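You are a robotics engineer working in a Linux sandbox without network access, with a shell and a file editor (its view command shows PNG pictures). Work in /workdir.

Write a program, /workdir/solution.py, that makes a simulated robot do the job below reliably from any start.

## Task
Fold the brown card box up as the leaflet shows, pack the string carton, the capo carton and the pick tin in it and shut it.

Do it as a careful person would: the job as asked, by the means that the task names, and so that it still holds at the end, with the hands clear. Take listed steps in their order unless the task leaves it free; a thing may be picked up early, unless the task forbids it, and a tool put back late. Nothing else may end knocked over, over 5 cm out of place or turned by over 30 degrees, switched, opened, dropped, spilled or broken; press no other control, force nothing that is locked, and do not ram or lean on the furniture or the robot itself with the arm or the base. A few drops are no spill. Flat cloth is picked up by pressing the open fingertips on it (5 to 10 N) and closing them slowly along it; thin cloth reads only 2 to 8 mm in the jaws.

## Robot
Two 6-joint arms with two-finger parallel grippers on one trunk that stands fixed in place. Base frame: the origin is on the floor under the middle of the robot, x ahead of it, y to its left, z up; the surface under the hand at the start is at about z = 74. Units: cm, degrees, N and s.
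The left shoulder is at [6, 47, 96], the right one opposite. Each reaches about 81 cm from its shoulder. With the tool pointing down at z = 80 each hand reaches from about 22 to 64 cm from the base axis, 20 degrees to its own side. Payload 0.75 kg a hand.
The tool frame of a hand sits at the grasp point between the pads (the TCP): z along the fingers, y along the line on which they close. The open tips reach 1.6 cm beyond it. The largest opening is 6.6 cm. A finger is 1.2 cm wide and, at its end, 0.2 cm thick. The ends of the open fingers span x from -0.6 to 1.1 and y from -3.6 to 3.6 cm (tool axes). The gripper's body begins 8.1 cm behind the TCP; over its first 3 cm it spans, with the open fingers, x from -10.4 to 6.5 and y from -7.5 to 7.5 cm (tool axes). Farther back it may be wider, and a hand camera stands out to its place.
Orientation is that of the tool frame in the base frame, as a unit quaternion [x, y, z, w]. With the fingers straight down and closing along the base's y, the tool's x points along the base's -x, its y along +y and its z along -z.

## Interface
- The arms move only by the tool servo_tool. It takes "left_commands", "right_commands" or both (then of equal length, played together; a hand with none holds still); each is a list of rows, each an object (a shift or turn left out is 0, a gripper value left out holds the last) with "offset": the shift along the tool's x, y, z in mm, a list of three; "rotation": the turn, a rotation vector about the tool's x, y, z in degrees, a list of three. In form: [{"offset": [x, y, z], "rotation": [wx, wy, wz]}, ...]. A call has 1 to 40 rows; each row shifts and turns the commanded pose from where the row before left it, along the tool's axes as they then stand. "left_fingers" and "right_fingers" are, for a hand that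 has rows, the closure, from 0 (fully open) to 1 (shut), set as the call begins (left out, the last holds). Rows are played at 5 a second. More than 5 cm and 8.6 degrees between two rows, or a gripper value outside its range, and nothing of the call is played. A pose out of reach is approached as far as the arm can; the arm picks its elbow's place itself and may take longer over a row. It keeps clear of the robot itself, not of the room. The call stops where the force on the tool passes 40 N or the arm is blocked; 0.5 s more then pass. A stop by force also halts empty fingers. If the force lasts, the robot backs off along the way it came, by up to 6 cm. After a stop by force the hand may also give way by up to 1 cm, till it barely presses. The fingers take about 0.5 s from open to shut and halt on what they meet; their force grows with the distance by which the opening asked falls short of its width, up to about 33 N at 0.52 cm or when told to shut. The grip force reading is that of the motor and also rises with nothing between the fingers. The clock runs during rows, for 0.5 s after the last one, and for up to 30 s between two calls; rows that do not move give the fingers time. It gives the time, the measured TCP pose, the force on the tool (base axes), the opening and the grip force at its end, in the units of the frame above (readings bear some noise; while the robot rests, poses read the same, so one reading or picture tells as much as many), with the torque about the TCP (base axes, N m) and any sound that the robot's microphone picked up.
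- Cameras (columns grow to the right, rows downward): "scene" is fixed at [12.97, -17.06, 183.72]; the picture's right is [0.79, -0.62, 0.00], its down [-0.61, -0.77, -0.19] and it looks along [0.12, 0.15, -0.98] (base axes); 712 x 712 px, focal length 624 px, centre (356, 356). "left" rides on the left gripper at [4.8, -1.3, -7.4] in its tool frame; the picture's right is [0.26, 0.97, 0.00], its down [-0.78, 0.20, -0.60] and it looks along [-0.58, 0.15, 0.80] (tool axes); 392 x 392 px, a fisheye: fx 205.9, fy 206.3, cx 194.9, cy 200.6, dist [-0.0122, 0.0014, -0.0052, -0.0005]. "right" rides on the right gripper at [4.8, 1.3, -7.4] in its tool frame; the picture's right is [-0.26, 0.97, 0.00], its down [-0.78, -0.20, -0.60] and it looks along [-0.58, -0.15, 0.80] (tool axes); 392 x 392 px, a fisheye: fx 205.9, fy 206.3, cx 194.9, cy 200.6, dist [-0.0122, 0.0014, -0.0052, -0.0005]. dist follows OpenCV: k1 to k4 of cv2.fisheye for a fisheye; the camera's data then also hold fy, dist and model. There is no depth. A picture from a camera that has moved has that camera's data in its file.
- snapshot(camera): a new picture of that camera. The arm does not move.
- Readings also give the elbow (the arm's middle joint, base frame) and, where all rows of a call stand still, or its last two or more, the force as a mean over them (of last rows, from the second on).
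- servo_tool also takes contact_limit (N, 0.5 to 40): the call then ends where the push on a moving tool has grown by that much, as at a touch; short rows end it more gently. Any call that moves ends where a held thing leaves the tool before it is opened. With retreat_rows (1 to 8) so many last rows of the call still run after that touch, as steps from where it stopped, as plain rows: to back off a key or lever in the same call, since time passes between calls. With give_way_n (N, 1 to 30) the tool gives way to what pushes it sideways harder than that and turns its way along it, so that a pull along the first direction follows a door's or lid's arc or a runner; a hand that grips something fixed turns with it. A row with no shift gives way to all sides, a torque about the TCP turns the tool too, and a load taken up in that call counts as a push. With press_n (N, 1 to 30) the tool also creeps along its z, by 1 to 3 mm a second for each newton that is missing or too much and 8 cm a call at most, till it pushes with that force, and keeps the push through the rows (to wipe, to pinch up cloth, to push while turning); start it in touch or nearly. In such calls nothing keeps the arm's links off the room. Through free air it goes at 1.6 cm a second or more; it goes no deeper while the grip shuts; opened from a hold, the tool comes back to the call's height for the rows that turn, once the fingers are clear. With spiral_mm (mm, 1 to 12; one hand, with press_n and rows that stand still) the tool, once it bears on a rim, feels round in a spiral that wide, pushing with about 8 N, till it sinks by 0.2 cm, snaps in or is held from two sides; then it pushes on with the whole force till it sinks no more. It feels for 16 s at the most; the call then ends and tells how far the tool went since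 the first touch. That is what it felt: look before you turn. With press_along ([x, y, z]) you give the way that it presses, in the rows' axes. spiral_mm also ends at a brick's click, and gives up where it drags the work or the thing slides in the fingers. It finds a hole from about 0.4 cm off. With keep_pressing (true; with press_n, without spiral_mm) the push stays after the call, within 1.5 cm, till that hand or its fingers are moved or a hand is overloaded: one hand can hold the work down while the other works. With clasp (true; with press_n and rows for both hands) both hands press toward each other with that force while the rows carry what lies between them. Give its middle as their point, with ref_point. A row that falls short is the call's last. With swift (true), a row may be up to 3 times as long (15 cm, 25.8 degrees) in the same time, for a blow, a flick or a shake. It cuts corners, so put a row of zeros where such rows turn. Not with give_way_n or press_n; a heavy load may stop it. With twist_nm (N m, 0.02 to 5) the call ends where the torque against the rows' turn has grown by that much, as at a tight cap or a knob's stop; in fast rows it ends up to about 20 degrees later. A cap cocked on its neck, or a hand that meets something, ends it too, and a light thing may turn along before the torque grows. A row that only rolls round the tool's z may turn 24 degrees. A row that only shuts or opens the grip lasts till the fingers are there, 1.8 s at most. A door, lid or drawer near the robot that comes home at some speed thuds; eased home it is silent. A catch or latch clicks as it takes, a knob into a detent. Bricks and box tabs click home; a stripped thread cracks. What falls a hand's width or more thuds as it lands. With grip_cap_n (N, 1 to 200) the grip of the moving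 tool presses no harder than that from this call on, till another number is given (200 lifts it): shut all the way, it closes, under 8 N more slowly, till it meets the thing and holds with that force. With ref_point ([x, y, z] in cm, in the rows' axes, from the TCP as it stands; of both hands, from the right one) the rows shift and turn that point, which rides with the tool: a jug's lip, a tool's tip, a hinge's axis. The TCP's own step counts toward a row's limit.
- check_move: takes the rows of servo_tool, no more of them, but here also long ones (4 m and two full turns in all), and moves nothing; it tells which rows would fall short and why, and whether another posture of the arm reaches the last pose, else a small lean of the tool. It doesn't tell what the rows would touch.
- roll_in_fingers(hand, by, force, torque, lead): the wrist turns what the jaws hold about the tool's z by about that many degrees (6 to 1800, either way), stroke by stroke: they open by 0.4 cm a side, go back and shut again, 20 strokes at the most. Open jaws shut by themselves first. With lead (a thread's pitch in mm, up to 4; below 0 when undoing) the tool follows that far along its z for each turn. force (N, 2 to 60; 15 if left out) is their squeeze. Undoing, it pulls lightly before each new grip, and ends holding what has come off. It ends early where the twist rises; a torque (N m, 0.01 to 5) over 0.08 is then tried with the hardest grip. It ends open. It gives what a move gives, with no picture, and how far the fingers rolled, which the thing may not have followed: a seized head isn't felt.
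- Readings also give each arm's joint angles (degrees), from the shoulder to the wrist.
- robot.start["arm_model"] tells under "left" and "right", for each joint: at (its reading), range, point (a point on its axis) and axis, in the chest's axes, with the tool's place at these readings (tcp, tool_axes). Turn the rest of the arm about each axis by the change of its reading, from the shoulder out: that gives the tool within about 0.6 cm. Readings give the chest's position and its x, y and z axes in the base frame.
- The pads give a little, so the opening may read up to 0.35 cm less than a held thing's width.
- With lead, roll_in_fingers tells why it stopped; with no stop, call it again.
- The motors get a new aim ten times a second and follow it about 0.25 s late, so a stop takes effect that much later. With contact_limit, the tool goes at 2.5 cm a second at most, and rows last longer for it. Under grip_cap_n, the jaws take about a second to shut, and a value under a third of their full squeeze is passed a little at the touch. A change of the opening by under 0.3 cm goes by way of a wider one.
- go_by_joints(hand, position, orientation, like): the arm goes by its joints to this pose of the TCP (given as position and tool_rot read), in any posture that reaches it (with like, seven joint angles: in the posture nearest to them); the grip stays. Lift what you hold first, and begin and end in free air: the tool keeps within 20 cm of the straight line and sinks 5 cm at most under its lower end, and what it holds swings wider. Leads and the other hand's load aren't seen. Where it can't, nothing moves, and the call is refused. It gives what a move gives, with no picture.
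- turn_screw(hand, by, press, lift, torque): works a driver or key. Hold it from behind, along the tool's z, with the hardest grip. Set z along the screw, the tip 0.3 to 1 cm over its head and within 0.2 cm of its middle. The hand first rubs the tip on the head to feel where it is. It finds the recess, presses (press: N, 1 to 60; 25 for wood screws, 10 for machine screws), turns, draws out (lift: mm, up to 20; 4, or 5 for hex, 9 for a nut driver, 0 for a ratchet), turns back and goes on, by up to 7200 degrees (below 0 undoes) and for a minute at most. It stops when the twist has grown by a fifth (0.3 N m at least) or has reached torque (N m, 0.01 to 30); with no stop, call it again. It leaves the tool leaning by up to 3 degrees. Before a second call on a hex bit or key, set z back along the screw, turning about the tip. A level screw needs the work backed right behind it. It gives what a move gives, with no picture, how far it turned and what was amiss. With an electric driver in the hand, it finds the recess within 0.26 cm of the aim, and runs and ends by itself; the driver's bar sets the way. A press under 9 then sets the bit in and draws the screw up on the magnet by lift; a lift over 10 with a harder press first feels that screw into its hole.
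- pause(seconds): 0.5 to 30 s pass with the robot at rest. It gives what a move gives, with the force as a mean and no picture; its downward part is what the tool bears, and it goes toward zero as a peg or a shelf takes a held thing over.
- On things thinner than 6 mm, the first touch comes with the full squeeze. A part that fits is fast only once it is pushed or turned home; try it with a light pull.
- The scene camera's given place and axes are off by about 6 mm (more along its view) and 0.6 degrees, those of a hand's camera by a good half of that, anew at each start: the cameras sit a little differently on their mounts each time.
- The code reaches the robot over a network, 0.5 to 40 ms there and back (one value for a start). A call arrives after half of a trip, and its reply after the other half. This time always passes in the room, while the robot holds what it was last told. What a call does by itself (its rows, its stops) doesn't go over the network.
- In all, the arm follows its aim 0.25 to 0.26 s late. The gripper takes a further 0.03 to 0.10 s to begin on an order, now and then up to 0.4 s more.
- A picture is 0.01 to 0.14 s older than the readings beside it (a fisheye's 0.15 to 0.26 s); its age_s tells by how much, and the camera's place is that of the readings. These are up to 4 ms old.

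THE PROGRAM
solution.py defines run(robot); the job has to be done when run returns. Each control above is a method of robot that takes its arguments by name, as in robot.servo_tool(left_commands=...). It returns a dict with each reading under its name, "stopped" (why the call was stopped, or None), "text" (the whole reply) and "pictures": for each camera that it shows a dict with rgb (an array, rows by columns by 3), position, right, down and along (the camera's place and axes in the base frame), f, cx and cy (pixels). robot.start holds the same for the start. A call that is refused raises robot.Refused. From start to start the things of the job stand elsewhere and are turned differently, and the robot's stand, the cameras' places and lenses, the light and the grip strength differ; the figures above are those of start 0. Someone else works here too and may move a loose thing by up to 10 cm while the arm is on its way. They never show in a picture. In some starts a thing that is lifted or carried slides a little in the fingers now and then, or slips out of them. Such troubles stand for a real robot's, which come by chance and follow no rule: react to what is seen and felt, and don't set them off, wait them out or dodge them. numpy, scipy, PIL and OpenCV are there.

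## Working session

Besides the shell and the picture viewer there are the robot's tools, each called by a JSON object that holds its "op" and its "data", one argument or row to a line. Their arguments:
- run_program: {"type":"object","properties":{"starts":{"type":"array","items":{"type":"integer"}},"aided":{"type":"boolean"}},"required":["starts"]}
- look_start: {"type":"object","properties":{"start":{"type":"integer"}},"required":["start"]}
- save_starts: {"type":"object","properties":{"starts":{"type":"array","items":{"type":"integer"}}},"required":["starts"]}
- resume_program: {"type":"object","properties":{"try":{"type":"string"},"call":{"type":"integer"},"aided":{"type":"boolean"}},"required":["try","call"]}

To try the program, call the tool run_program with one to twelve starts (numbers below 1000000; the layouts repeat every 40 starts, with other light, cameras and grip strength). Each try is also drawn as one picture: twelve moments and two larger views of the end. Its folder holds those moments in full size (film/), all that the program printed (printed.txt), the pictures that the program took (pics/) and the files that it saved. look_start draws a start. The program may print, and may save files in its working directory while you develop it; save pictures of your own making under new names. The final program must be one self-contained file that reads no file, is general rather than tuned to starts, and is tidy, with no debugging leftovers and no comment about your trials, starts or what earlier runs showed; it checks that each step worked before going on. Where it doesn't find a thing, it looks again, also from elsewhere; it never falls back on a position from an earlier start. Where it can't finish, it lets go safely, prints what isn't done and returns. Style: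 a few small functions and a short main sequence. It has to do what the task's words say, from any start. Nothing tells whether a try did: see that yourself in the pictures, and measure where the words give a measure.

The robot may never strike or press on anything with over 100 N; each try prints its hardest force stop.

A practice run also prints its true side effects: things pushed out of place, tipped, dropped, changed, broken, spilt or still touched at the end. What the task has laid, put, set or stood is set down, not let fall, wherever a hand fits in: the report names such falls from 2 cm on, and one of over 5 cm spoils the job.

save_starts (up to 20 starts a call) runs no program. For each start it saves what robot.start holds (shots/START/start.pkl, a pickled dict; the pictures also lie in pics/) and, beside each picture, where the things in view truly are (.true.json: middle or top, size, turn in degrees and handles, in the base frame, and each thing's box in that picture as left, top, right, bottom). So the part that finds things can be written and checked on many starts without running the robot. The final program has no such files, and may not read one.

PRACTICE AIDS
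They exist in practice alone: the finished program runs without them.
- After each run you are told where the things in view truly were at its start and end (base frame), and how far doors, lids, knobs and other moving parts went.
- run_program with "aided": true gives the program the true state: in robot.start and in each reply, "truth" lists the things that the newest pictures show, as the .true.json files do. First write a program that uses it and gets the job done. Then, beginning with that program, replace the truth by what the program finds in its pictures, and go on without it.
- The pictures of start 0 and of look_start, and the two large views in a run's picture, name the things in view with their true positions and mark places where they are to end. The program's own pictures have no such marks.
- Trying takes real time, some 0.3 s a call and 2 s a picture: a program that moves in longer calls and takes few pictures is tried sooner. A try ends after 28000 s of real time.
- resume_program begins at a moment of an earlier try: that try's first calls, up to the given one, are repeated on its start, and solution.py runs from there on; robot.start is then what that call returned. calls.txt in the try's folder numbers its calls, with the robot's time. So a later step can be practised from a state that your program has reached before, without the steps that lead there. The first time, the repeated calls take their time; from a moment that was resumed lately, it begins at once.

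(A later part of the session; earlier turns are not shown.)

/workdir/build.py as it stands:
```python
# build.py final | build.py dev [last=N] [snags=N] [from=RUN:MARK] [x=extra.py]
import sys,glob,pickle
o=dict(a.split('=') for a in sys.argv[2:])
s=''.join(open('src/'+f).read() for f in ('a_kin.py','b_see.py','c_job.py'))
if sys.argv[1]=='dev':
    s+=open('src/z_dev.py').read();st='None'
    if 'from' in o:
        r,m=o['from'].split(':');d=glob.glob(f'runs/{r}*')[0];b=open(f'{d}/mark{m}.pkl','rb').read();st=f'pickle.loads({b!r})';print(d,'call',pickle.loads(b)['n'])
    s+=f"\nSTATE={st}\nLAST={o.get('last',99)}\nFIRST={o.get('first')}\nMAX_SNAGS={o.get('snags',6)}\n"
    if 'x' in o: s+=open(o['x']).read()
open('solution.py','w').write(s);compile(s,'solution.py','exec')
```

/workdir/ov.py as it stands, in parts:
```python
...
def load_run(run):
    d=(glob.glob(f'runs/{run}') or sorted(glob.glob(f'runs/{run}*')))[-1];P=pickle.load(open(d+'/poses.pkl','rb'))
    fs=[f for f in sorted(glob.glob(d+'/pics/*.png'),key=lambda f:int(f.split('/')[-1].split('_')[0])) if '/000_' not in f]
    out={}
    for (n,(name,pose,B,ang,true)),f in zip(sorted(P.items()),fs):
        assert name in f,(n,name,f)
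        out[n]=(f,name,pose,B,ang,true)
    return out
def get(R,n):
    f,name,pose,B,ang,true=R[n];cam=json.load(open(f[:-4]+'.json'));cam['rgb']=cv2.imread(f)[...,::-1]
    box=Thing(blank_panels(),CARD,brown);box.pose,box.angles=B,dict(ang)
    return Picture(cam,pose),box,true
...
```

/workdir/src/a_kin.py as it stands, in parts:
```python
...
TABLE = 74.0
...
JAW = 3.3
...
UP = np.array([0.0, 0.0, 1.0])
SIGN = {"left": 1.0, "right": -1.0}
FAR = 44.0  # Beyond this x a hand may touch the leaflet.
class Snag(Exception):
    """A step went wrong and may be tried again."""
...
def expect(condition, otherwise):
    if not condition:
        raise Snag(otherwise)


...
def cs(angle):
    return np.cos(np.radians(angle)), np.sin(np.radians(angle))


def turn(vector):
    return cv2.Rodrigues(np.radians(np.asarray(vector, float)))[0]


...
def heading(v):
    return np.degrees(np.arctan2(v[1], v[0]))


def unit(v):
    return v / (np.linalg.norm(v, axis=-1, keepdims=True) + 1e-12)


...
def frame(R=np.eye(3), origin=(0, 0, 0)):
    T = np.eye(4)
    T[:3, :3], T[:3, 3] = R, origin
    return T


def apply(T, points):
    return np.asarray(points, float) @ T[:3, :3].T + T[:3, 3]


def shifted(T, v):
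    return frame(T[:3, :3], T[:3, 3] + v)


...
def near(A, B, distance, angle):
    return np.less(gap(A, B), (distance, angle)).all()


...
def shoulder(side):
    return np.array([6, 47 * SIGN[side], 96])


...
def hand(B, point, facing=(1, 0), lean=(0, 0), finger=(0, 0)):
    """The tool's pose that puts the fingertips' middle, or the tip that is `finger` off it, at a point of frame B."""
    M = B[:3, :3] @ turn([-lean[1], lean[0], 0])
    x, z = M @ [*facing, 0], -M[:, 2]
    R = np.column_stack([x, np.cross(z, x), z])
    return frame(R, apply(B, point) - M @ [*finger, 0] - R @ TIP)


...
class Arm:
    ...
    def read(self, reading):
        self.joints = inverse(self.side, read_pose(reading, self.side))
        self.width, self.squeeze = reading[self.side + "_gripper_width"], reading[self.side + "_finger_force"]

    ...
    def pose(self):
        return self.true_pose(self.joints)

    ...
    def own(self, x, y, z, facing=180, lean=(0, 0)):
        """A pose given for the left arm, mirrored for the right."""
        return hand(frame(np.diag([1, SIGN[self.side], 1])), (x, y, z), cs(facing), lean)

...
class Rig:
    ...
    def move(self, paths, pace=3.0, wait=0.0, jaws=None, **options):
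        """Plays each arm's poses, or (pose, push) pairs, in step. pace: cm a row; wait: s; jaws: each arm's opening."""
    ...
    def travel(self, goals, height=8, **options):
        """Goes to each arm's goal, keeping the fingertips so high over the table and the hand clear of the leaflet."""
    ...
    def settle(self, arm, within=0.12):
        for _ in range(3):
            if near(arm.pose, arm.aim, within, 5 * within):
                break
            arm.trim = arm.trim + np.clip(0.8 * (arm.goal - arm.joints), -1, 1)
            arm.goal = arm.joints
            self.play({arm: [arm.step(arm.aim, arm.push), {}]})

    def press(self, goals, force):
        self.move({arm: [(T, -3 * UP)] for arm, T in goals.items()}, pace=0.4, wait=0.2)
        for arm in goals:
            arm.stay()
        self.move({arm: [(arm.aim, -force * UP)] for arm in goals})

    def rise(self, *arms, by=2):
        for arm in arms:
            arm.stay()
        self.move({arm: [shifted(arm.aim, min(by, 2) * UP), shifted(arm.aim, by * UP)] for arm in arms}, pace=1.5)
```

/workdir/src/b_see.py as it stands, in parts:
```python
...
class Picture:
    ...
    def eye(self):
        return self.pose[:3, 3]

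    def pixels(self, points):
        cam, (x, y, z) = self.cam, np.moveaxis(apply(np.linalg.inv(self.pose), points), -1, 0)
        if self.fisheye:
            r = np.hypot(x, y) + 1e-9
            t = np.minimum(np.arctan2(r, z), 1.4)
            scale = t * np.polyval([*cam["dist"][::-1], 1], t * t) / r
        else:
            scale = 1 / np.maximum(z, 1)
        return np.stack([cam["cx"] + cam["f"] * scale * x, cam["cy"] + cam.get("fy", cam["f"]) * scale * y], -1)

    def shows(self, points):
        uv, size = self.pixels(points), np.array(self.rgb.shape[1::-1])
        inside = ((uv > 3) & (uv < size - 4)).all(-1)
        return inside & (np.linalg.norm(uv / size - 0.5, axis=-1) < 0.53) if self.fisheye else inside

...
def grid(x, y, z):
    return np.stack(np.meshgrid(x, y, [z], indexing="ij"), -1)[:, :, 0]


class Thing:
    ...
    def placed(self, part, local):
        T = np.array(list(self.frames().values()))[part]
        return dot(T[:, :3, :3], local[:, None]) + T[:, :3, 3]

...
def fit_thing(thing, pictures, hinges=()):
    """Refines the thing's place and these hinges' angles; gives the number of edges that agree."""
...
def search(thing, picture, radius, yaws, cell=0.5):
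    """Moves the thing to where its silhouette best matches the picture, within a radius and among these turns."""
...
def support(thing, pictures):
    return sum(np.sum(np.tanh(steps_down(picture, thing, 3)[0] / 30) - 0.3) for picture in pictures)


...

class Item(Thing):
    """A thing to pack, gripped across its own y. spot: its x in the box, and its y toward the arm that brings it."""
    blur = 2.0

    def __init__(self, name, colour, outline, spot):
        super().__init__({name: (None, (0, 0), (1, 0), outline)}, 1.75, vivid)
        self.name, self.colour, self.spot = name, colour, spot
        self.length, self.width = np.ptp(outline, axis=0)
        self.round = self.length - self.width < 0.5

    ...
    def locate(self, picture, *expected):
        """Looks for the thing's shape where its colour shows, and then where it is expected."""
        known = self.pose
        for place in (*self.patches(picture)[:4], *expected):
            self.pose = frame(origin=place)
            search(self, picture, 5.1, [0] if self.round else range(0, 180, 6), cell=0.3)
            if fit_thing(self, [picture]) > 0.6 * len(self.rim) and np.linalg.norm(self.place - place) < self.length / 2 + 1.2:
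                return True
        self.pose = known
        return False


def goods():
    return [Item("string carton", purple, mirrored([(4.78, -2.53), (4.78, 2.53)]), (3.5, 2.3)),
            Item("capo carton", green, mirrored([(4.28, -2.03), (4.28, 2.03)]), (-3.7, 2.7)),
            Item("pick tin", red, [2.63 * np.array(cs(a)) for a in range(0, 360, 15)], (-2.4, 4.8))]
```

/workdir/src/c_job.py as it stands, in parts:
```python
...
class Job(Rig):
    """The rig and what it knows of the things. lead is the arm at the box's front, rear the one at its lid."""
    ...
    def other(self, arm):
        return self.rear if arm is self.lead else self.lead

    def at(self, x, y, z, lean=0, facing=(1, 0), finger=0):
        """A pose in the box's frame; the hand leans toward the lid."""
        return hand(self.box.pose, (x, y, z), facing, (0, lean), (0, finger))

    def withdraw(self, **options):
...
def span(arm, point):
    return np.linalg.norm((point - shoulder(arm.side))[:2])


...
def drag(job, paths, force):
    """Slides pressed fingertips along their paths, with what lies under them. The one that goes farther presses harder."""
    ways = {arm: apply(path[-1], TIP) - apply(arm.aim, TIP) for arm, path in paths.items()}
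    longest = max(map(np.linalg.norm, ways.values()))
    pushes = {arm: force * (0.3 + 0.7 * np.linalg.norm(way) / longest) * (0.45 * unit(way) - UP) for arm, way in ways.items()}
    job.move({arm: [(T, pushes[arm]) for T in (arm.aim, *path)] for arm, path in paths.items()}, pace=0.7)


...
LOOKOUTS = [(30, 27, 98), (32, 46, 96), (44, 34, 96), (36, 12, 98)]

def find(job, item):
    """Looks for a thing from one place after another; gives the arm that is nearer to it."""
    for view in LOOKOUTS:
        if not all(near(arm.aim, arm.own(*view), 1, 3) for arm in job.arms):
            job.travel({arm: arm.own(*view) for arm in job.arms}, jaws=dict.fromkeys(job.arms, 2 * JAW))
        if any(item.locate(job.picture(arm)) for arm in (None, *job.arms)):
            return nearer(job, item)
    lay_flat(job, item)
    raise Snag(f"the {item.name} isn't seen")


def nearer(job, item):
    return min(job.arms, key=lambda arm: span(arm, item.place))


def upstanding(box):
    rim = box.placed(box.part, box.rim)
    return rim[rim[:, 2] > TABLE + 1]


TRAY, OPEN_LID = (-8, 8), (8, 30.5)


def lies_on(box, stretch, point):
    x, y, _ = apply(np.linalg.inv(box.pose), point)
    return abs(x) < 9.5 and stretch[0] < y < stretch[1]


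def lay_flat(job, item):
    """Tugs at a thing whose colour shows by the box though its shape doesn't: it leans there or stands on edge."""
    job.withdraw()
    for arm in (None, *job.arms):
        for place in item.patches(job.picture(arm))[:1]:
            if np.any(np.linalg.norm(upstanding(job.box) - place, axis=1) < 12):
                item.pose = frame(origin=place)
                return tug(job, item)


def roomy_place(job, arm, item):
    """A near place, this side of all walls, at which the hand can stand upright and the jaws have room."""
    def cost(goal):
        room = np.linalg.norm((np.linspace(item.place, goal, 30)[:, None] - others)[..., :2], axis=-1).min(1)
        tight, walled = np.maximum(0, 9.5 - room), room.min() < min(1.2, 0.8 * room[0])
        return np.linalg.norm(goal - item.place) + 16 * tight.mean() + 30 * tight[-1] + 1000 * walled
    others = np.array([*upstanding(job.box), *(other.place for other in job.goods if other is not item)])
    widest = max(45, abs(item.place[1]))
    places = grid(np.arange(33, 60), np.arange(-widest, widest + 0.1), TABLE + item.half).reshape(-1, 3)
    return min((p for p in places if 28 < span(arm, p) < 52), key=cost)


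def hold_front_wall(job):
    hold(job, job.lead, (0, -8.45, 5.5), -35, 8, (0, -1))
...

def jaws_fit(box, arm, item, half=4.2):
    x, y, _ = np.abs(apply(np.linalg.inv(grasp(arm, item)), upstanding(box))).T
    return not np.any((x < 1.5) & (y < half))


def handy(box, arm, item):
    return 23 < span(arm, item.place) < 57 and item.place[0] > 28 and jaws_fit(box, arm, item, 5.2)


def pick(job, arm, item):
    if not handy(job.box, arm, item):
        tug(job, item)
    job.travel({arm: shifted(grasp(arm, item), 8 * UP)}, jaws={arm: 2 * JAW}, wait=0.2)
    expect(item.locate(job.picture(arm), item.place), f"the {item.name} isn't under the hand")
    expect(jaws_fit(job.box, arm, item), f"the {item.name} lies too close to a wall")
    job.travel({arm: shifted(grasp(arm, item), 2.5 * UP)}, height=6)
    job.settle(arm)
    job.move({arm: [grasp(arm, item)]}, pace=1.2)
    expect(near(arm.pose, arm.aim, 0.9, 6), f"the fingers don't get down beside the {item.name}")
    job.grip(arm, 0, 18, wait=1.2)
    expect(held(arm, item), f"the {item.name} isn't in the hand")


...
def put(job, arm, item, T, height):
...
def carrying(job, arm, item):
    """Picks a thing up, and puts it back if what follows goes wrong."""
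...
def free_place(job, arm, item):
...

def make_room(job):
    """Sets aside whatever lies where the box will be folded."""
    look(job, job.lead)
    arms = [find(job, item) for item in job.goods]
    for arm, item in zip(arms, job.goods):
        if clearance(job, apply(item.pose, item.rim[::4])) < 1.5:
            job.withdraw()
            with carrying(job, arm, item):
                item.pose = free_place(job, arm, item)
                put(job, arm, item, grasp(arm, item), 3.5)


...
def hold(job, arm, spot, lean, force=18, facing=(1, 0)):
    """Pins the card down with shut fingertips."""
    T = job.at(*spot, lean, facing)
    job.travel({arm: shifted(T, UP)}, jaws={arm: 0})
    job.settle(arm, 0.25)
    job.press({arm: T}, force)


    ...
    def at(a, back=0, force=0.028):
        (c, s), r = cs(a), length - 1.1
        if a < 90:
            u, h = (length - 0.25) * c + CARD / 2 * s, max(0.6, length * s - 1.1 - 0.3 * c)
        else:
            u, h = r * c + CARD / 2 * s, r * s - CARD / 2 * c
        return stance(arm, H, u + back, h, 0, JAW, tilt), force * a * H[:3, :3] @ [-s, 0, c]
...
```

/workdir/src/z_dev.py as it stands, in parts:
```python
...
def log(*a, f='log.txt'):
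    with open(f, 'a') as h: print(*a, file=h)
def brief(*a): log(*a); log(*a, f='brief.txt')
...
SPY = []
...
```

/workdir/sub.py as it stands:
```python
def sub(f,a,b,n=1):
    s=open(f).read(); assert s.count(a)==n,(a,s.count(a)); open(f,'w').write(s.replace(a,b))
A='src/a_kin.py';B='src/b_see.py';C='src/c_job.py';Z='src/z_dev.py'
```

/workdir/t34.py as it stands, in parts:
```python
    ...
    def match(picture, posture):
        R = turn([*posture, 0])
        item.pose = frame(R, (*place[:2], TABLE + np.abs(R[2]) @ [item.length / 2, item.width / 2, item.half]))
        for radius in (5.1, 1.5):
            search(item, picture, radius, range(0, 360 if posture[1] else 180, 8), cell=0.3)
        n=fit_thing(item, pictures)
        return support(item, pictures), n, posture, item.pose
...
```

```bash
cd /workdir && python3 - <<'E'
from sub import *
sub(B,'class Item(Thing):','''POSTURES = [(0, 0), (90, 0), (0, 24), (0, 34), (0, 45), (0, 58)]  # roll and tilt: flat, on edge, leaning


class Item(Thing):''')
sub(B,"        self.name, self.colour, self.spot = name, colour, spot\n","        self.name, self.colour, self.spot, self.handled = name, colour, spot, False\n")
sub(B,'''        return self.pose[:3, 3]

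    def patches(''','''        return self.pose[:3, 3]

    @property
    def flat(self):
        return self.pose[2, 2] > 0.99

    @property
    def on_edge(self):
        return self.pose[2, 2] < 0.01

    @property
    def top(self):
        return self.place + UP * (self.width / 2 if self.on_edge else self.half / self.pose[2, 2])

    def patches(''')
sub(B,'''        self.pose = known
        return False
''','''        self.pose = known
        return False

    def study(self, pictures):
        """Tries every posture near the thing's place against several pictures."""
        place, found = self.place, []
        for (roll, tilt), picture in product(POSTURES[:2] if self.round else POSTURES, pictures):
            R = turn([roll, tilt, 0])
            self.pose = frame(R, (*place[:2], TABLE + np.abs(R[2]) @ [self.length / 2, self.width / 2, self.half]))
            for radius in (5.1, 1.5):
                search(self, picture, radius, range(0, 360 if tilt else 180, 8), cell=0.3)
            fit_thing(self, pictures)
            found.append((support(self, pictures), self.pose))
        score, self.pose = max(found, key=lambda match: match[0])
        return score > 18
''')
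s=open(C).read()
a=s.index('def find(job, item):'); b=s.index('def jaws_fit(')
s=s[:a]+'''def nearer(job, item):
    return min(job.arms, key=lambda arm: span(arm, item.place))


def upstanding(box):
    rim = box.placed(box.part, box.rim)
    return rim[rim[:, 2] > TABLE + 1]


def room(points, obstacles):
    return np.linalg.norm((np.array(points)[:, None] - obstacles)[..., :2], axis=-1).min(1, initial=99)


TRAY, OPEN_LID = (-8, 8), (8, 30.5)


def lies_on(box, stretch, point):
    x, y, _ = apply(np.linalg.inv(box.pose), point)
    return abs(x) < 9.5 and stretch[0] < y < stretch[1]


def sight(job, item):
    """Looks for a thing from one place after another. Of one that has fallen by a wall its colour may be all that shows."""
    for view in LOOKOUTS:
        if not all(near(arm.aim, arm.own(*view), 1, 3) for arm in job.arms):
            job.travel({arm: arm.own(*view) for arm in job.arms}, jaws=dict.fromkeys(job.arms, 2 * JAW))
        pictures = (job.picture(arm) for arm in (None, *job.arms))
        for picture in pictures:
            if item.locate(picture):
                return
            for place in item.patches(picture)[:1]:
                if item.handled and room([place], upstanding(job.box)) < 9:
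                    item.pose = frame(origin=place)
                    return
    raise Snag(f"the {item.name} isn't seen")


def study(job, item):
    """Makes out how a thing lies, from afar and from close above."""
    job.withdraw(jaws=dict.fromkeys(job.arms, 2 * JAW))
    arm = nearer(job, item)
    pictures = [job.picture(), job.picture(arm)]
    lean = np.clip(1.6 * (40 - span(arm, item.place)), -28, 28) * unit((item.place - shoulder(arm.side))[:2])
    job.travel({arm: hand(frame(), item.place + 11 * UP, (-1, 0), lean)}, wait=0.2)
    expect(item.study([*pictures, job.picture(arm)]), f"the {item.name} can't be made out")


def find(job, item):
    """Finds a thing, and lays it flat if a mishap has left it leaning or on edge; gives the arm that is nearer to it."""
    for _ in range(3):
        sight(job, item)
        if item.handled:
            study(job, item)
        if item.flat:
            return nearer(job, item)
        if item.on_edge or not handy(job.box, nearer(job, item), item):
            tug(job, item)
        else:
            set_aside(job, nearer(job, item), item, 9.5)
        item.handled = True
    raise Snag(f"the {item.name} doesn't lie flat")


def roomy_place(job, arm, item):
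    """A near place, this side of all walls, at which the hand can stand upright and the jaws have room."""
    def cost(goal):
        free = room(np.linspace(item.place, goal, 30), others)
        tight, walled = np.maximum(0, 9.5 - free), free.min() < min(1.2, 0.8 * free[0])
        return np.linalg.norm(goal - item.place) + 16 * tight.mean() + 30 * tight[-1] + 1000 * walled
    others = np.array([*upstanding(job.box), *(other.place for other in job.goods if other is not item)])
    widest = max(45, abs(item.place[1]))
    places = grid(np.arange(33, 60), np.arange(-widest, widest + 0.1), TABLE + item.half).reshape(-1, 3)
    return min((p for p in places if 28 < span(arm, p) < 52), key=cost)


def hold_front_wall(job):
    hold(job, job.lead, (0, -8.45, 5.5), -35, 8, (0, -1))


def leave_front_wall(job):
    job.rise(job.lead, by=0.7)
    job.move({job.lead: [job.at(0, -14, 9, -35, (0, -1))]})
    job.withdraw()


def tug(job, item):
    """Draws a thing to a roomy place with shut fingertips, or tips it off its edge. A lid under it is held still."""
    on_lid = lies_on(job.box, OPEN_LID, item.place)
    arm = job.rear if on_lid else nearer(job, item)
    goal = roomy_place(job, arm, item)
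    lean = 28 * unit((goal - item.place)[:2])
    if on_lid:
        hold_front_wall(job)
    job.travel({arm: hand(frame(), item.top + 5 * UP, (-1, 0), lean)}, jaws={arm: 2 * JAW})
    if item.flat:
        item.locate(job.picture(arm), item.place)
    T = hand(frame(), item.top, (-1, 0), lean)
    job.move({arm: [shifted(T, 4 * UP)]}, wait=1, jaws={arm: 0})
    job.move({arm: [shifted(T, 1.2 * UP)]})
    job.settle(arm, 0.25)
    job.press({arm: T}, 5)
    if item.on_edge:
        ways = np.outer([4, -4], item.pose[:3, 2])
        path = [ways[room(item.place + ways, upstanding(job.box)).argmax()]]
    else:
        way = goal + item.half * UP - item.top
        path = [way * [0.5, 0.5, 1], way]
    drag(job, {arm: [shifted(arm.aim, way) for way in path]}, 5)
    job.rise(arm)
    item.pose = frame(item.pose[:3, :3], goal)
    if on_lid:
        leave_front_wall(job)


GRIP_HEIGHT = 0.5


def grasp(arm, item):
    """The grip that keeps the wrist off its stop and, far out, turns the hand's bulky side away from the leaflet."""
    stop, wanted = heading(item.place - shoulder(arm.side)), 180 if item.place[0] < FAR else -45 * SIGN[arm.side]
    yaws = np.arange(0, 360, 30) if item.round else heading(item.pose[:, 0]) + np.array([0, 180])
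    yaw = max(yaws, key=lambda a: cs(a - wanted)[0] - 3 * (cs(a - stop)[0] > 0.97))
    middle = apply(item.pose, (0 if item.flat else 2, 0, 0))
    return hand(frame(), middle + (GRIP_HEIGHT - item.half) * UP, cs(yaw))


'''+s[b:]
open(C,'w').write(s)
sub(C,'''def pick(job, arm, item):
    if not handy''','''def pick(job, arm, item):
    item.handled = True
    if not handy''')
sub(C,'''    expect(item.locate(job.picture(arm), item.place), f"the {item.name} isn't under the hand")''','''    expect(not item.flat or item.locate(job.picture(arm), item.place), f"the {item.name} isn't under the hand")''')
sub(C,'''def make_room(job):''','''def set_aside(job, arm, item, height):
    with carrying(job, arm, item):
        item.pose = free_place(job, arm, item)
        put(job, arm, item, grasp(arm, item), height)
    item.handled = False


def make_room(job):''')
sub(C,'''            with carrying(job, arm, item):
                item.pose = free_place(job, arm, item)
                put(job, arm, item, grasp(arm, item), 3.5)
''','''            set_aside(job, arm, item, 3.5)
''')
E
sed -n 1,16p src/a_kin.py; sed -n '/^def set_aside/,/^# ---/p' src/c_job.py
```

```text
"""Folds a mailer box up from its flat blank, packs two cartons and a tin in it and shuts it. Units: cm, degrees, N."""
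from contextlib import contextmanager, suppress

import cv2
import numpy as np
from scipy.optimize import least_squares
from scipy.spatial.transform import Rotation as Rot

TABLE = 74.0
CARD = 0.28
JAW = 3.3
TIP = np.array([0.5, 0.0, 1.6])
UP = np.array([0.0, 0.0, 1.0])
SIGN = {"left": 1.0, "right": -1.0}
FAR = 44.0  # Beyond this x a hand may touch the leaflet.

def set_aside(job, arm, item, height):
    with carrying(job, arm, item):
        item.pose = free_place(job, arm, item)
        put(job, arm, item, grasp(arm, item), height)
    item.handled = False


def make_room(job):
    """Sets aside whatever lies where the box will be folded."""
    look(job, job.lead)
    arms = [find(job, item) for item in job.goods]
    for arm, item in zip(arms, job.goods):
        if clearance(job, apply(item.pose, item.rim[::4])) < 1.5:
            job.withdraw()
            set_aside(job, arm, item, 3.5)


def pack(job, item):
    """Lays a thing in the box. One that has slipped into it is taken up again, if the hand can get at it."""
    def spot(z):
        end = 1 if arm is job.rear else -1
        return job.at(item.spot[0], 0.3 + end * item.spot[1], z, 0, (0, end))
    shift_box(job, "turned")
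    box, arm = job.box, find(job, item)
    if not handy(box, arm, item) and lies_on(box, TRAY, item.place):
        return
    with carrying(job, arm, item):
        job.travel({arm: spot(7)}, height=7, wait=0.2)
        look(job, arm)
        put(job, arm, item, spot(CARD / 2 + GRIP_HEIGHT), 7)
    expect(any(lies_on(box, TRAY, place) for place in item.patches(job.picture(arm))), f"the {item.name} isn't in the box")


# ---------------------------------------------------------------- folding
```

```bash
cd /workdir && python3 - <<'E'
from sub import *
sub(A,"from contextlib import contextmanager, suppress\n","from contextlib import contextmanager, suppress\nfrom itertools import product\n")
E
cat > t35.py <<'E'
from ov import *
import re,time
from multiprocessing import Pool
def flat_cases(run):
    R=load_run(run);st={};out=[];drop=None
    for l in open(f'runs/{run}/log.txt'):
        for m in re.finditer(r'(stri|capo|pick)\[(.*?)\]y(-?\d+)(?:t(\d+))?',l): st[m[1]]=(np.array(m[2].split(),float),int(m[3]),int(m[4] or 0))
        if l.startswith('DROPPED'): drop=l.split()[1][:4];first=None
        m=re.match(r'(\d+) locate (\w+ \w+) (\w+) (\w+)',l)
        if m and drop==m[2][:4]:
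            n=int(m[1])
            if m[3]=='scene' and first is None: first=n;tr=st[drop]
            elif first and R[n][2][2,3]<96:
                home=[k for k in range(first+1,first+3) if k in R and R[k][1]==m[3]]
                if st[drop][2]%180<8 and np.linalg.norm(st[drop][0]-tr[0])<0.4: out.append((run,m[2],[first,*home,n],tr))
                drop=None
    return out
def job(a):
    run,name,ns,tr=a;R=load_run(run);item=[g for g in goods() if g.name==name][0];ps=[get(R,n)[0] for n in ns]
    item.pose=frame(origin=(*(tr[0][:2]+[1,-1]),74.88));ok=item.study(ps)
    return f"{run} {name[:4]} {ns} true {tr[2]} -> {ok} {support(item,ps):.0f} tilt {np.degrees(np.arccos(item.pose[2,2])):.0f} err{item.place-tr[0]}"
A=[c for d in sorted(glob.glob('runs/08[24]*')) for c in flat_cases(d[5:])]
with Pool(2) as P: print('\n'.join(P.map(job,A)))
E
python3 t35.py
```

```text
082_start13 capo [516, 518, 520] true 0 -> True 59 tilt 0 err[-0.39  0.03 -0.22]
082_start13 pick [557, 558, 560] true 0 -> True 41 tilt 0 err[-0.18 -0.03  0.08]
082_start17 stri [484, 490] true 0 -> True 67 tilt 0 err[ 0.78 -0.43 -0.22]
082_start17 capo [543, 545, 547] true 0 -> True 91 tilt 0 err[ 0.72 -0.39 -0.22]
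082_start17 pick [584, 585, 587] true 1 -> True 41 tilt 0 err[ 0.74 -0.45 -0.03]
082_start22 stri [507, 510] true 0 -> True 74 tilt 0 err[-0.41  0.66 -0.22]
082_start22 capo [549, 555] true 0 -> True 61 tilt 0 err[-0.26  0.82 -0.22]
082_start34 stri [510, 516] true 180 -> True 63 tilt 0 err[-0.17  0.05 -0.22]
082_start34 capo [564, 567] true 0 -> True 55 tilt 0 err[ 0.01  0.14 -0.22]
082_start34 pick [604, 605, 607] true 0 -> True 45 tilt 0 err[-0.12  0.14  0.08]
082_start5 stri [489, 492] true 0 -> True 75 tilt 0 err[ 0.    0.16 -0.22]
082_start5 capo [528, 531] true 0 -> True 69 tilt 0 err[ 0.06  0.2  -0.22]
082_start5 pick [577, 578, 580] true 0 -> True 38 tilt 0 err[-0.1   0.25  0.08]
082_start9 stri [511, 517] true 0 -> True 71 tilt 0 err[-0.23  0.   -0.22]
082_start9 capo [567, 570] true 0 -> True 69 tilt 0 err[-0.09  0.43 -0.33]
082_start9 pick [603, 604, 606] true 0 -> True 44 tilt 0 err[-0.43  0.25  0.08]
084_start0 stri [498, 501] true 180 -> True 54 tilt 0 err[0.92 0.14 0.08]
084_start0 pick [629, 630, 632] true 180 -> True 48 tilt 0 err[0.54 0.09 0.08]
084_start10 stri [471, 474] true 180 -> True 42 tilt 24 err[-0.07 -0.09  1.94]
084_start10 capo [546, 552] true 0 -> True 63 tilt 0 err[ 0.36 -0.23 -0.22]
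084_start10 pick [607, 608, 610] true 180 -> False 16 tilt 0 err[0.27 0.12 0.08]
084_start7 capo [594, 597] true 180 -> True 35 tilt 0 err[-0.82 -0.29  0.08]
084_start7 pick [668, 669, 671] true 180 -> True 48 tilt 0 err[-0.59 -0.27  0.08]
```

```bash
cd /workdir && python3 - <<'E'
from sub import *
sub(B,"found.append((support(self, pictures), self.pose))","found.append((support(self, pictures) * (1.15 if self.flat else 1), self.pose))")
sub(B,"return score > 18","return score > 0.35 * len(self.rim)")
E
cat >> src/z_dev.py <<'E'
_study = Item.study
def logged_study(item, pictures):
    ok = _study(item, pictures); t = SPY[0].things.get(item.name)
    brief(f'{SPY[0].n} STUDY {item.name} {ok} {support(item, pictures):.0f} tilt {np.degrees(np.arccos(item.pose[2,2])):.0f}', *((t.get('tilt'), item.place - t['centre'], round((heading(item.pose[:,0]) - t['yaw'] + 90) % 180 - 90)) if t else ()), 'at', apply(np.linalg.inv(JOBS[0].box.pose), item.place))
    return ok
Item.study = logged_study
JOBS = []
_init = Job.__init__
def init(job, robot): _init(job, robot); JOBS.append(job)
Job.__init__ = init
E
python3 t35.py | grep -v "True.*tilt 0"; python3 build.py dev snags=12 x=x_lean.py
```

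```text
(no output)
```

{"op": "run_program", "data": {
  "starts": [3,6,11,12,16,20],
  "aided": true
}}

```text
start 3: the program ran to its end; ended at 1451 s after 764 calls; force stops 0; side effects: none; picture: runs/085_start3/film.png
truly, at the start (base frame, cm): brown card box middle [43.8, 5.5, 74.1], turned 160.0 degrees; string carton middle [37.6, -41.6, 74.8], turned -175.0 degrees; brown card box inside top [43.8, 5.3, 74.3], turned 160.0 degrees; capo carton middle [56.2, -35.4, 74.8], turned -117.0 degrees; pick tin middle [35.1, 37.0, 74.8], turned 98.0 degrees; brown card box right side middle [32.3, 9.8, 74.1], turned to 0.0 degrees (shut 90.0, open 0.0); brown card box right back ear middle [28.4, -0.7, 74.1], turned to 0.0 degrees (shut 90.0, open 0.0); brown card box right front ear middle [36.2, 20.3, 74.1], turned to -0.0 degrees (shut 90.0, open 0.0); brown card box lid middle [36.1, -15.2, 74.1], turned to 0.0 degrees (shut 90.0, open 0.0); brown card box lid flap middle [32.5, -24.9, 74.1], turned to 0.0 degrees (shut 90.0, open 0.0); brown card box back wall middle [39.9, -5.1, 74.1], turned to -0.0 degrees (shut 90.0, open 0.0); brown card box left lid wing middle [46.5, -19.5, 74.1], turned to 0.0 degrees (shut 90.0, open 0.0); brown card box front wall middle [47.8, 16.1, 74.1], turned to -0.0 degrees (shut 90.0, open 0.0); brown card box right lid wing middle [25.4, -11.6, 74.1], turned to 0.0 degrees (shut 90.0, open 0.0); brown card box wall top middle [48.8, 18.9, 74.1], turned to -0.0 degrees (shut 90.0, open 0.0); brown card box left back ear middle [51.4, -9.3, 74.1], turned to 0.0 degrees (shut 90.0, open 0.0)
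truly, at the end (base frame, cm): brown card box middle [38.5, 1.7, 74.1], turned 170.0 degrees; string carton middle [37.6, -41.6, 74.8], turned -175.0 degrees; brown card box inside top [38.5, 1.6, 74.3], turned 170.0 degrees; capo carton middle [56.2, -35.4, 74.8], turned -117.0 degrees; pick tin middle [35.1, 37.0, 74.8], turned 98.0 degrees; brown card box lid flap middle [33.0, -30.3, 74.2], turned to 0.3 degrees (shut 90.0, open 0.0); brown card box lid middle [34.8, -20.1, 74.1], turned to -0.0 degrees (shut 90.0, open 0.0); brown card box right lid wing middle [23.6, -18.5, 74.2], turned to 0.4 degrees (shut 90.0, open 0.0); brown card box wall top middle [39.9, 9.9, 79.5], turned to 79.0 degrees (shut 90.0, open 0.0); brown card box right front ear middle [33.2, 11.1, 76.9], turned to 89.6 degrees (shut 90.0, open 0.0); brown card box left lid wing middle [45.2, -22.2, 75.7], turned to 46.9 degrees (shut 90.0, open 0.0); brown card box front wall middle [40.0, 10.3, 76.8], turned to 89.6 degrees (shut 90.0, open 0.0); brown card box inner wall middle [39.9, 9.6, 77.0], turned to 100.1 degrees (shut 90.0, open 0.0); brown card box right back ear middle [30.4, -5.4, 76.9], turned to 89.3 degrees (shut 90.0, open 0.0); brown card box back wall middle [36.6, -9.4, 74.1], turned to 0.0 degrees (shut 90.0, open 0.0); brown card box left back ear middle [43.8, -7.7, 76.9], turned to 88.8 degrees (shut 90.0, open 0.0)
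truly, parts that move: brown card box right side turns from 90 (shut) to 0 (open) degrees: 0 at the start, 0 to 153.9 on the way, 88.7 at the end; brown card box right back ear turns from 90 (shut) to 0 (open) degrees: 0 at the start, -55.2 to 155.7 on the way, 89.3 at the end; brown card box right front ear turns from 90 (shut) to 0 (open) degrees: -0 at the start, -55.2 to 151.9 on the way, 89.6 at the end; brown card box lid turns from 90 (shut) to 0 (open) degrees: 0 at the start, -1 to 0.7 on the way, -0 at the end; brown card box lid flap turns from 90 (shut) to 0 (open) degrees: 0 at the start, 0 to 0.4 on the way, 0.3 at the end; brown card box back wall turns from 90 (shut) to 0 (open) degrees: -0 at the start, -2.1 to 0.3 on the way, 0 at the end; brown card box left lid wing turns from 90 (shut) to 0 (open) degrees: 0 at the start, 0 to 81.8 on the way, 46.9 at the end; brown card box front wall turns from 90 (shut) to 0 (open) degrees: -0 at the start, -0.3 to 90.8 on the way, 89.6 at the end

start 6: the program ran to its end; ended at 1528 s after 765 calls; force stops 0; side effects: none; picture: runs/085_start6/film.png
truly, at the start (base frame, cm): brown card box middle [31.7, -3.2, 74.1], turned 163.0 degrees; string carton middle [36.9, -52.9, 74.8], turned -68.0 degrees; brown card box inside top [31.6, -3.4, 74.3], turned 163.0 degrees; capo carton middle [46.2, -34.5, 74.8], turned -98.0 degrees; pick tin middle [25.7, 21.6, 74.8], turned 95.0 degrees; brown card box left lid wing middle [36.0, -27.9, 74.1], turned to 0.0 degrees (shut 90.0, open 0.0); brown card box lid flap middle [22.4, -34.3, 74.1], turned to 0.0 degrees (shut 90.0, open 0.0); brown card box lid middle [25.4, -24.4, 74.1], turned to 0.0 degrees (shut 90.0, open 0.0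); brown card box front wall middle [34.9, 7.7, 74.1], turned to -0.0 degrees (shut 90.0, open 0.0); brown card box wall top middle [35.7, 10.5, 74.1], turned to -0.0 degrees (shut 90.0, open 0.0); brown card box inner wall middle [36.6, 13.3, 74.1], turned to -0.0 degrees (shut 90.0, open 0.0); brown card box left front ear middle [46.7, 4.1, 74.1], turned to -0.0 degrees (shut 90.0, open 0.0); brown card box right front ear middle [23.1, 11.1, 74.1], turned to -0.0 degrees (shut 90.0, open 0.0); brown card box left back ear middle [40.2, -17.5, 74.1], turned to 0.0 degrees (shut 90.0, open 0.0); brown card box left side middle [43.5, -6.7, 74.1], turned to 0.0 degrees (shut 90.0, open 0.0); brown card box back wall middle [28.4, -14.1, 74.1], turned to -0.0 degrees (shut 90.0, open 0.0)
truly, at the end (base frame, cm): brown card box middle [38.1, 1.8, 74.1], turned -174.0 degrees; brown card box inside top [38.1, 1.6, 74.3], turned -174.0 degrees; brown card box wall top middle [37.2, 10.1, 79.5], turned to 78.9 degrees (shut 90.0, open 0.0); brown card box front wall middle [37.2, 10.4, 76.8], turned to 89.6 degrees (shut 90.0, open 0.0); brown card box inner wall middle [37.2, 9.7, 77.0], turned to 100.2 degrees (shut 90.0, open 0.0); brown card box right back ear middle [32.3, -7.2, 76.8], turned to 90.1 degrees (shut 90.0, open 0.0); brown card box lid flap middle [37.3, 9.3, 76.9], turned to 86.4 degrees (shut 90.0, open 0.0); brown card box back wall middle [39.0, -6.9, 76.8], turned to 87.7 degrees (shut 90.0, open 0.0); brown card box lid middle [38.2, 1.1, 79.3], turned to 93.4 degrees (shut 90.0, open 0.0); brown card box right lid wing middle [29.0, 0.4, 77.2], turned to 90.7 degrees (shut 90.0, open 0.0); brown card box right side middle [28.5, 0.8, 76.8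], turned to 89.7 degrees (shut 90.0, open 0.0); brown card box left side middle [47.7, 2.8, 76.8], turned to 89.7 degrees (shut 90.0, open 0.0); leaflet middle [64.6, -5.9, 87.3], turned -100.0 degrees
truly, parts that move: brown card box left lid wing turns from 90 (shut) to 0 (open) degrees: 0 at the start, 0 to 161.6 on the way, 93.5 at the end; brown card box lid flap turns from 90 (shut) to 0 (open) degrees: 0 at the start, 0 to 121 on the way, 86.4 at the end; brown card box lid turns from 90 (shut) to 0 (open) degrees: 0 at the start, -0.9 to 93.9 on the way, 93.4 at the end; brown card box front wall turns from 90 (shut) to 0 (open) degrees: -0 at the start, -0.9 to 90.7 on the way, 89.6 at the end; brown card box wall top turns from 90 (shut) to 0 (open) degrees: -0 at the start, -0.9 to 81 on the way, 78.9 at the end; brown card box inner wall turns from 90 (shut) to 0 (open) degrees: -0 at the start, -0 to 125.8 on the way, 100.2 at the end; brown card box left front ear turns from 90 (shut) to 0 (open) degrees: -0 at the start, -64.8 to 150.7 on the way, 89.6 at the end; brown card box right front ear turns from 90 (shut) to 0 (open) degrees: -0 at the start, -53.1 to 150.6 on the way, 89.6 at the end

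start 11: the program ran to its end; ended at 1628 s after 795 calls; force stops 0; side effects: none; picture: runs/085_start11/film.png
truly, at the start (base frame, cm): brown card box middle [42.5, 4.8, 74.1], turned 179.0 degrees; string carton middle [41.0, -37.5, 74.8], turned -4.0 degrees; brown card box inside top [42.5, 4.6, 74.3], turned 179.0 degrees; capo carton middle [52.6, -52.4, 74.8], turned -153.0 degrees; pick tin middle [36.6, 37.0, 74.8], turned 78.0 degrees; brown card box right side middle [30.2, 5.0, 74.1], turned to 0.0 degrees (shut 90.0, open 0.0); brown card box right front ear middle [30.4, 16.3, 74.1], turned to -0.0 degrees (shut 90.0, open 0.0); brown card box front wall middle [42.7, 16.1, 74.1], turned to -0.0 degrees (shut 90.0, open 0.0); brown card box wall top middle [42.8, 19.1, 74.1], turned to -0.0 degrees (shut 90.0, open 0.0); brown card box inner wall middle [42.8, 22.0, 74.1], turned to -0.0 degrees (shut 90.0, open 0.0); brown card box right back ear middle [30.0, -6.2, 74.1], turned to 0.0 degrees (shut 90.0, open 0.0); brown card box back wall middle [42.3, -6.5, 74.1], turned to -0.0 degrees (shut 90.0, open 0.0); brown card box right lid wing middle [30.8, -17.5, 74.1], turned to 0.0 degrees (shut 90.0, open 0.0); brown card box left side middle [54.8, 4.6, 74.1], turned to 0.0 degrees (shut 90.0, open 0.0); brown card box left front ear middle [55.0, 15.8, 74.1], turned to -0.0 degrees (shut 90.0, open 0.0); brown card box lid middle [42.1, -17.3, 74.1], turned to 0.0 degrees (shut 90.0, open 0.0)
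truly, at the end (base frame, cm): brown card box middle [37.6, 2.0, 74.1], turned -174.0 degrees; brown card box inside top [37.6, 1.8, 74.3], turned -174.0 degrees; brown card box wall top middle [36.8, 10.3, 79.5], turned to 79.0 degrees (shut 90.0, open 0.0); brown card box front wall middle [36.7, 10.6, 76.8], turned to 89.6 degrees (shut 90.0, open 0.0); brown card box inner wall middle [36.8, 9.9, 77.0], turned to 100.1 degrees (shut 90.0, open 0.0); brown card box lid flap middle [36.8, 9.5, 77.2], turned to 87.2 degrees (shut 90.0, open 0.0); brown card box right back ear middle [31.7, -7.0, 76.8], turned to 89.7 degrees (shut 90.0, open 0.0); brown card box back wall middle [38.4, -6.8, 76.8], turned to 87.6 degrees (shut 90.0, open 0.0); brown card box lid middle [37.7, 1.3, 79.4], turned to 92.5 degrees (shut 90.0, open 0.0); brown card box right lid wing middle [28.5, 0.7, 77.4], turned to 90.8 degrees (shut 90.0, open 0.0); brown card box right side middle [28.0, 1.0, 76.8], turned to 89.6 degrees (shut 90.0, open 0.0); brown card box left side middle [47.2, 2.9, 76.8], turned to 89.5 degrees (shut 90.0, open 0.0)
truly, parts that move: brown card box right side turns from 90 (shut) to 0 (open) degrees: 0 at the start, 0 to 150 on the way, 89.6 at the end; brown card box right front ear turns from 90 (shut) to 0 (open) degrees: -0 at the start, -41.7 to 152.2 on the way, 89.6 at the end; brown card box front wall turns from 90 (shut) to 0 (open) degrees: -0 at the start, -0.3 to 90.7 on the way, 89.6 at the end; brown card box wall top turns from 90 (shut) to 0 (open) degrees: -0 at the start, -0.4 to 81.4 on the way, 79 at the end; brown card box inner wall turns from 90 (shut) to 0 (open) degrees: -0 at the start, -0 to 125.8 on the way, 100.1 at the end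; brown card box right back ear turns from 90 (shut) to 0 (open) degrees: 0 at the start, -41.6 to 155.4 on the way, 89.7 at the end; brown card box back wall turns from 90 (shut) to 0 (open) degrees: -0 at the start, -1.9 to 90.6 on the way, 87.6 at the end; brown card box right lid wing turns from 90 (shut) to 0 (open) degrees: 0 at the start, 0 to 161.8 on the way, 90.8 at the end

start 12: the program ran to its end; ended at 1511 s after 735 calls; force stops 1, the hardest at 40 N; side effects: none; picture: runs/085_start12/film.png
truly, at the start (base frame, cm): brown card box middle [31.1, 0.7, 74.1], turned -145.0 degrees; string carton middle [29.4, -37.2, 74.8], turned -26.0 degrees; brown card box inside top [31.2, 0.6, 74.3], turned -145.0 degrees; capo carton middle [44.6, -49.7, 74.8], turned 178.0 degrees; pick tin middle [32.0, 29.3, 74.8], turned -16.0 degrees; brown card box left side middle [41.3, 7.7, 74.1], turned to 0.0 degrees (shut 90.0, open 0.0); brown card box front wall middle [24.7, 10.0, 74.1], turned to -0.0 degrees (shut 90.0, open 0.0); brown card box left front ear middle [34.9, 16.9, 74.1], turned to -0.0 degrees (shut 90.0, open 0.0); brown card box wall top middle [23.0, 12.5, 74.1], turned to -0.0 degrees (shut 90.0, open 0.0); brown card box back wall middle [37.6, -8.6, 74.1], turned to -0.0 degrees (shut 90.0, open 0.0); brown card box left back ear middle [47.6, -1.6, 74.1], turned to 0.0 degrees (shut 90.0, open 0.0); brown card box inner wall middle [21.3, 14.9, 74.1], turned to -0.0 degrees (shut 90.0, open 0.0); brown card box right side middle [21.0, -6.3, 74.1], turned to 0.0 degrees (shut 90.0, open 0.0); brown card box right front ear middle [14.6, 3.0, 74.1], turned to -0.0 degrees (shut 90.0, open 0.0); brown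 card box right back ear middle [27.4, -15.6, 74.1], turned to 0.0 degrees (shut 90.0, open 0.0); brown card box right lid wing middle [34.6, -24.2, 74.1], turned to 0.0 degrees (shut 90.0, open 0.0)
truly, at the end (base frame, cm): brown card box middle [37.5, 2.0, 74.1], turned -173.0 degrees; brown card box inside top [37.5, 1.8, 74.3], turned -173.0 degrees; brown card box wall top middle [36.5, 10.3, 79.5], turned to 80.5 degrees (shut 90.0, open 0.0); brown card box front wall middle [36.5, 10.6, 76.8], turned to 89.5 degrees (shut 90.0, open 0.0); brown card box inner wall middle [36.6, 9.9, 77.0], turned to 98.6 degrees (shut 90.0, open 0.0); brown card box right back ear middle [31.8, -7.1, 76.8], turned to 89.9 degrees (shut 90.0, open 0.0); brown card box back wall middle [38.6, -6.7, 76.8], turned to 87.8 degrees (shut 90.0, open 0.0); brown card box lid middle [37.6, 1.3, 79.2], turned to 94.3 degrees (shut 90.0, open 0.0); brown card box right side middle [27.9, 0.9, 76.8], turned to 89.7 degrees (shut 90.0, open 0.0); brown card box right lid wing middle [28.5, 0.5, 77.1], turned to 90.9 degrees (shut 90.0, open 0.0); brown card box left side middle [47.1, 3.1, 76.8], turned to 89.7 degrees (shut 90.0, open 0.0)
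truly, parts that move: brown card box left side turns from 90 (shut) to 0 (open) degrees: 0 at the start, 0 to 147.2 on the way, 89.7 at the end; brown card box front wall turns from 90 (shut) to 0 (open) degrees: -0 at the start, -2.9 to 90.9 on the way, 89.5 at the end; brown card box left front ear turns from 90 (shut) to 0 (open) degrees: -0 at the start, -28.8 to 148.9 on the way, 89.6 at the end; brown card box wall top turns from 90 (shut) to 0 (open) degrees: -0 at the start, -0.4 to 81.1 on the way, 80.5 at the end; brown card box back wall turns from 90 (shut) to 0 (open) degrees: -0 at the start, -1.8 to 90.5 on the way, 87.8 at the end; brown card box left back ear turns from 90 (shut) to 0 (open) degrees: 0 at the start, -28.7 to 152.7 on the way, 89.9 at the end; brown card box inner wall turns from 90 (shut) to 0 (open) degrees: -0 at the start, -0.2 to 124.8 on the way, 98.6 at the end; brown card box right side turns from 90 (shut) to 0 (open) degrees: 0 at the start, 0 to 148.3 on the way, 89.7 at the end

start 16: the program ran to its end; ended at 1524 s after 732 calls; force stops 0; side effects: none; picture: runs/085_start16/film.png
truly, at the start (base frame, cm): brown card box middle [45.0, 5.3, 74.1], turned 168.0 degrees; string carton middle [37.2, -41.7, 74.8], turned 23.0 degrees; brown card box inside top [45.0, 5.1, 74.3], turned 168.0 degrees; capo carton middle [51.8, -40.0, 74.8], turned 154.0 degrees; pick tin middle [48.0, 35.5, 74.8], turned -82.0 degrees; brown card box lid middle [40.5, -16.3, 74.1], turned to 0.0 degrees (shut 90.0, open 0.0); brown card box lid flap middle [38.3, -26.5, 74.1], turned to 0.0 degrees (shut 90.0, open 0.0); brown card box right lid wing middle [29.4, -14.4, 74.1], turned to 0.0 degrees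 (shut 90.0, open 0.0); brown card box right side middle [32.9, 7.8, 74.1], turned to 0.0 degrees (shut 90.0, open 0.0); brown card box right front ear middle [35.2, 18.8, 74.1], turned to -0.0 degrees (shut 90.0, open 0.0); brown card box left lid wing middle [51.4, -19.0, 74.1], turned to 0.0 degrees (shut 90.0, open 0.0); brown card box back wall middle [42.7, -5.8, 74.1], turned to -0.0 degrees (shut 90.0, open 0.0); brown card box front wall middle [47.3, 16.4, 74.1], turned to -0.0 degrees (shut 90.0, open 0.0); brown card box right back ear middle [30.6, -3.2, 74.1], turned to 0.0 degrees (shut 90.0, open 0.0); brown card box wall top middle [47.9, 19.3, 74.1], turned to -0.0 degrees (shut 90.0, open 0.0); brown card box inner wall middle [48.5, 22.2, 74.1], turned to -0.0 degrees (shut 90.0, open 0.0)
truly, at the end (base frame, cm): brown card box inside top [38.9, 1.2, 74.3], turned -173.0 degrees; brown card box wall top middle [37.9, 9.7, 79.5], turned to 77.9 degrees (shut 90.0, open 0.0); brown card box front wall middle [37.9, 10.0, 76.8], turned to 89.6 degrees (shut 90.0, open 0.0); brown card box inner wall middle [37.9, 9.3, 77.0], turned to 101.1 degrees (shut 90.0, open 0.0); brown card box right back ear middle [33.1, -7.6, 76.8], turned to 89.9 degrees (shut 90.0, open 0.0); brown card box lid flap middle [38.0, 8.9, 76.8], turned to 86.2 degrees (shut 90.0, open 0.0); brown card box back wall middle [39.8, -7.3, 76.8], turned to 87.7 degrees (shut 90.0, open 0.0); brown card box lid middle [38.9, 0.7, 79.2], turned to 93.7 degrees (shut 90.0, open 0.0); brown card box right lid wing middle [29.8, -0.1, 77.2], turned to 90.5 degrees (shut 90.0, open 0.0); brown card box right side middle [29.2, 0.3, 76.8], turned to 89.7 degrees (shut 90.0, open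 0.0); brown card box left side middle [48.4, 2.5, 76.8], turned to 89.7 degrees (shut 90.0, open 0.0)
truly, parts that move: brown card box lid turns from 90 (shut) to 0 (open) degrees: 0 at the start, -0.2 to 94.2 on the way, 93.7 at the end; brown card box lid flap turns from 90 (shut) to 0 (open) degrees: 0 at the start, 0 to 127.2 on the way, 86.2 at the end; brown card box right lid wing turns from 90 (shut) to 0 (open) degrees: 0 at the start, 0 to 162 on the way, 90.5 at the end; brown card box right side turns from 90 (shut) to 0 (open) degrees: 0 at the start, 0 to 150 on the way, 89.7 at the end; brown card box right front ear turns from 90 (shut) to 0 (open) degrees: -0 at the start, -41.5 to 152.1 on the way, 89.6 at the end; brown card box left lid wing turns from 90 (shut) to 0 (open) degrees: 0 at the start, 0 to 164.7 on the way, 92.6 at the end; brown card box back wall turns from 90 (shut) to 0 (open) degrees: -0 at the start, -1.7 to 90.6 on the way, 87.7 at the end; brown card box front wall turns from 90 (shut) to 0 (open) degrees: -0 at the start, -0.9 to 91.1 on the way, 89.6 at the end

start 20: the program ran to its end; ended at 1563 s after 768 calls; force stops 0; side effects: string carton was let fall 2 cm into its place; picture: runs/085_start20/film.png
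truly, at the start (base frame, cm): brown card box middle [43.5, -0.5, 74.1], turned 174.0 degrees; string carton middle [27.5, -39.1, 74.8], turned 154.0 degrees; brown card box inside top [43.5, -0.7, 74.3], turned 174.0 degrees; capo carton middle [45.3, -47.3, 74.8], turned -65.0 degrees; pick tin middle [44.2, 38.2, 74.8], turned -92.0 degrees; brown card box right side middle [31.2, 0.8, 74.1], turned to 0.0 degrees (shut 90.0, open 0.0); brown card box right front ear middle [32.4, 11.9, 74.1], turned to -0.0 degrees (shut 90.0, open 0.0); brown card box front wall middle [44.6, 10.8, 74.1], turned to -0.0 degrees (shut 90.0, open 0.0); brown card box right lid wing middle [30.0, -21.7, 74.1], turned to 0.0 degrees (shut 90.0, open 0.0); brown card box wall top middle [44.9, 13.7, 74.1], turned to -0.0 degrees (shut 90.0, open 0.0); brown card box right back ear middle [30.1, -10.4, 74.1], turned to 0.0 degrees (shut 90.0, open 0.0); brown card box inner wall middle [45.2, 16.7, 74.1], turned to -0.0 degrees (shut 90.0, open 0.0); brown card box lid middle [41.2, -22.5, 74.1], turned to 0.0 degrees (shut 90.0, open 0.0); brown card box back wall middle [42.3, -11.8, 74.1], turned to -0.0 degrees (shut 90.0, open 0.0); brown card box lid flap middle [40.2, -32.8, 74.1], turned to 0.0 degrees (shut 90.0, open 0.0); brown card box left side middle [55.7, -1.8, 74.1], turned to 0.0 degrees (shut 90.0, open 0.0)
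truly, at the end (base frame, cm): brown card box middle [37.3, 1.4, 74.1], turned -174.0 degrees; string carton middle [42.5, -3.0, 75.1], turned -174.0 degrees; brown card box inside top [37.3, 1.2, 74.3], turned -174.0 degrees; capo carton middle [38.9, -17.8, 75.1], turned 106.0 degrees; pick tin middle [44.0, 44.8, 74.8], turned -93.0 degrees; brown card box right lid wing middle [30.8, -21.9, 76.2], turned to 94.6 degrees (shut 90.0, open 0.0); brown card box lid flap middle [40.7, -29.6, 76.2], turned to 64.8 degrees (shut 90.0, open 0.0); brown card box wall top middle [36.4, 9.7, 79.5], turned to 78.6 degrees (shut 90.0, open 0.0); brown card box lid middle [39.7, -20.6, 74.1], turned to -0.0 degrees (shut 90.0, open 0.0); brown card box right front ear middle [29.6, 8.9, 76.9], turned to 89.6 degrees (shut 90.0, open 0.0); brown card box front wall middle [36.3, 10.0, 76.8], turned to 89.6 degrees (shut 90.0, open 0.0); brown card box right back ear middle [31.5, -7.7, 76.9], turned to 89.5 degrees (shut 90.0, open 0.0); brown card box inner wall middle [36.4, 9.3, 77.0], turned to 100.5 degrees (shut 90.0, open 0.0); brown card box left lid wing middle [48.7, -20.0, 76.2], turned to 95.0 degrees (shut 90.0, open 0.0); brown card box back wall middle [38.5, -9.9, 74.1], turned to 0.0 degrees (shut 90.0, open 0.0); brown card box left back ear middle [44.9, -6.2, 76.9], turned to 88.9 degrees (shut 90.0, open 0.0)
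truly, parts that move: brown card box right side turns from 90 (shut) to 0 (open) degrees: 0 at the start, 0 to 148.5 on the way, 88.7 at the end; brown card box right front ear turns from 90 (shut) to 0 (open) degrees: -0 at the start, -35 to 152.1 on the way, 89.6 at the end; brown card box front wall turns from 90 (shut) to 0 (open) degrees: -0 at the start, -1.1 to 90.8 on the way, 89.6 at the end; brown card box right lid wing turns from 90 (shut) to 0 (open) degrees: 0 at the start, 0 to 162.6 on the way, 94.6 at the end; brown card box wall top turns from 90 (shut) to 0 (open) degrees: -0 at the start, -1.6 to 80.6 on the way, 78.6 at the end; brown card box right back ear turns from 90 (shut) to 0 (open) degrees: 0 at the start, -35 to 156 on the way, 89.5 at the end; brown card box inner wall turns from 90 (shut) to 0 (open) degrees: -0 at the start, -0 to 125.2 on the way, 100.5 at the end; brown card box lid turns from 90 (shut) to 0 (open) degrees: 0 at the start, -0.2 to 1.1 on the way, -0 at the end
```

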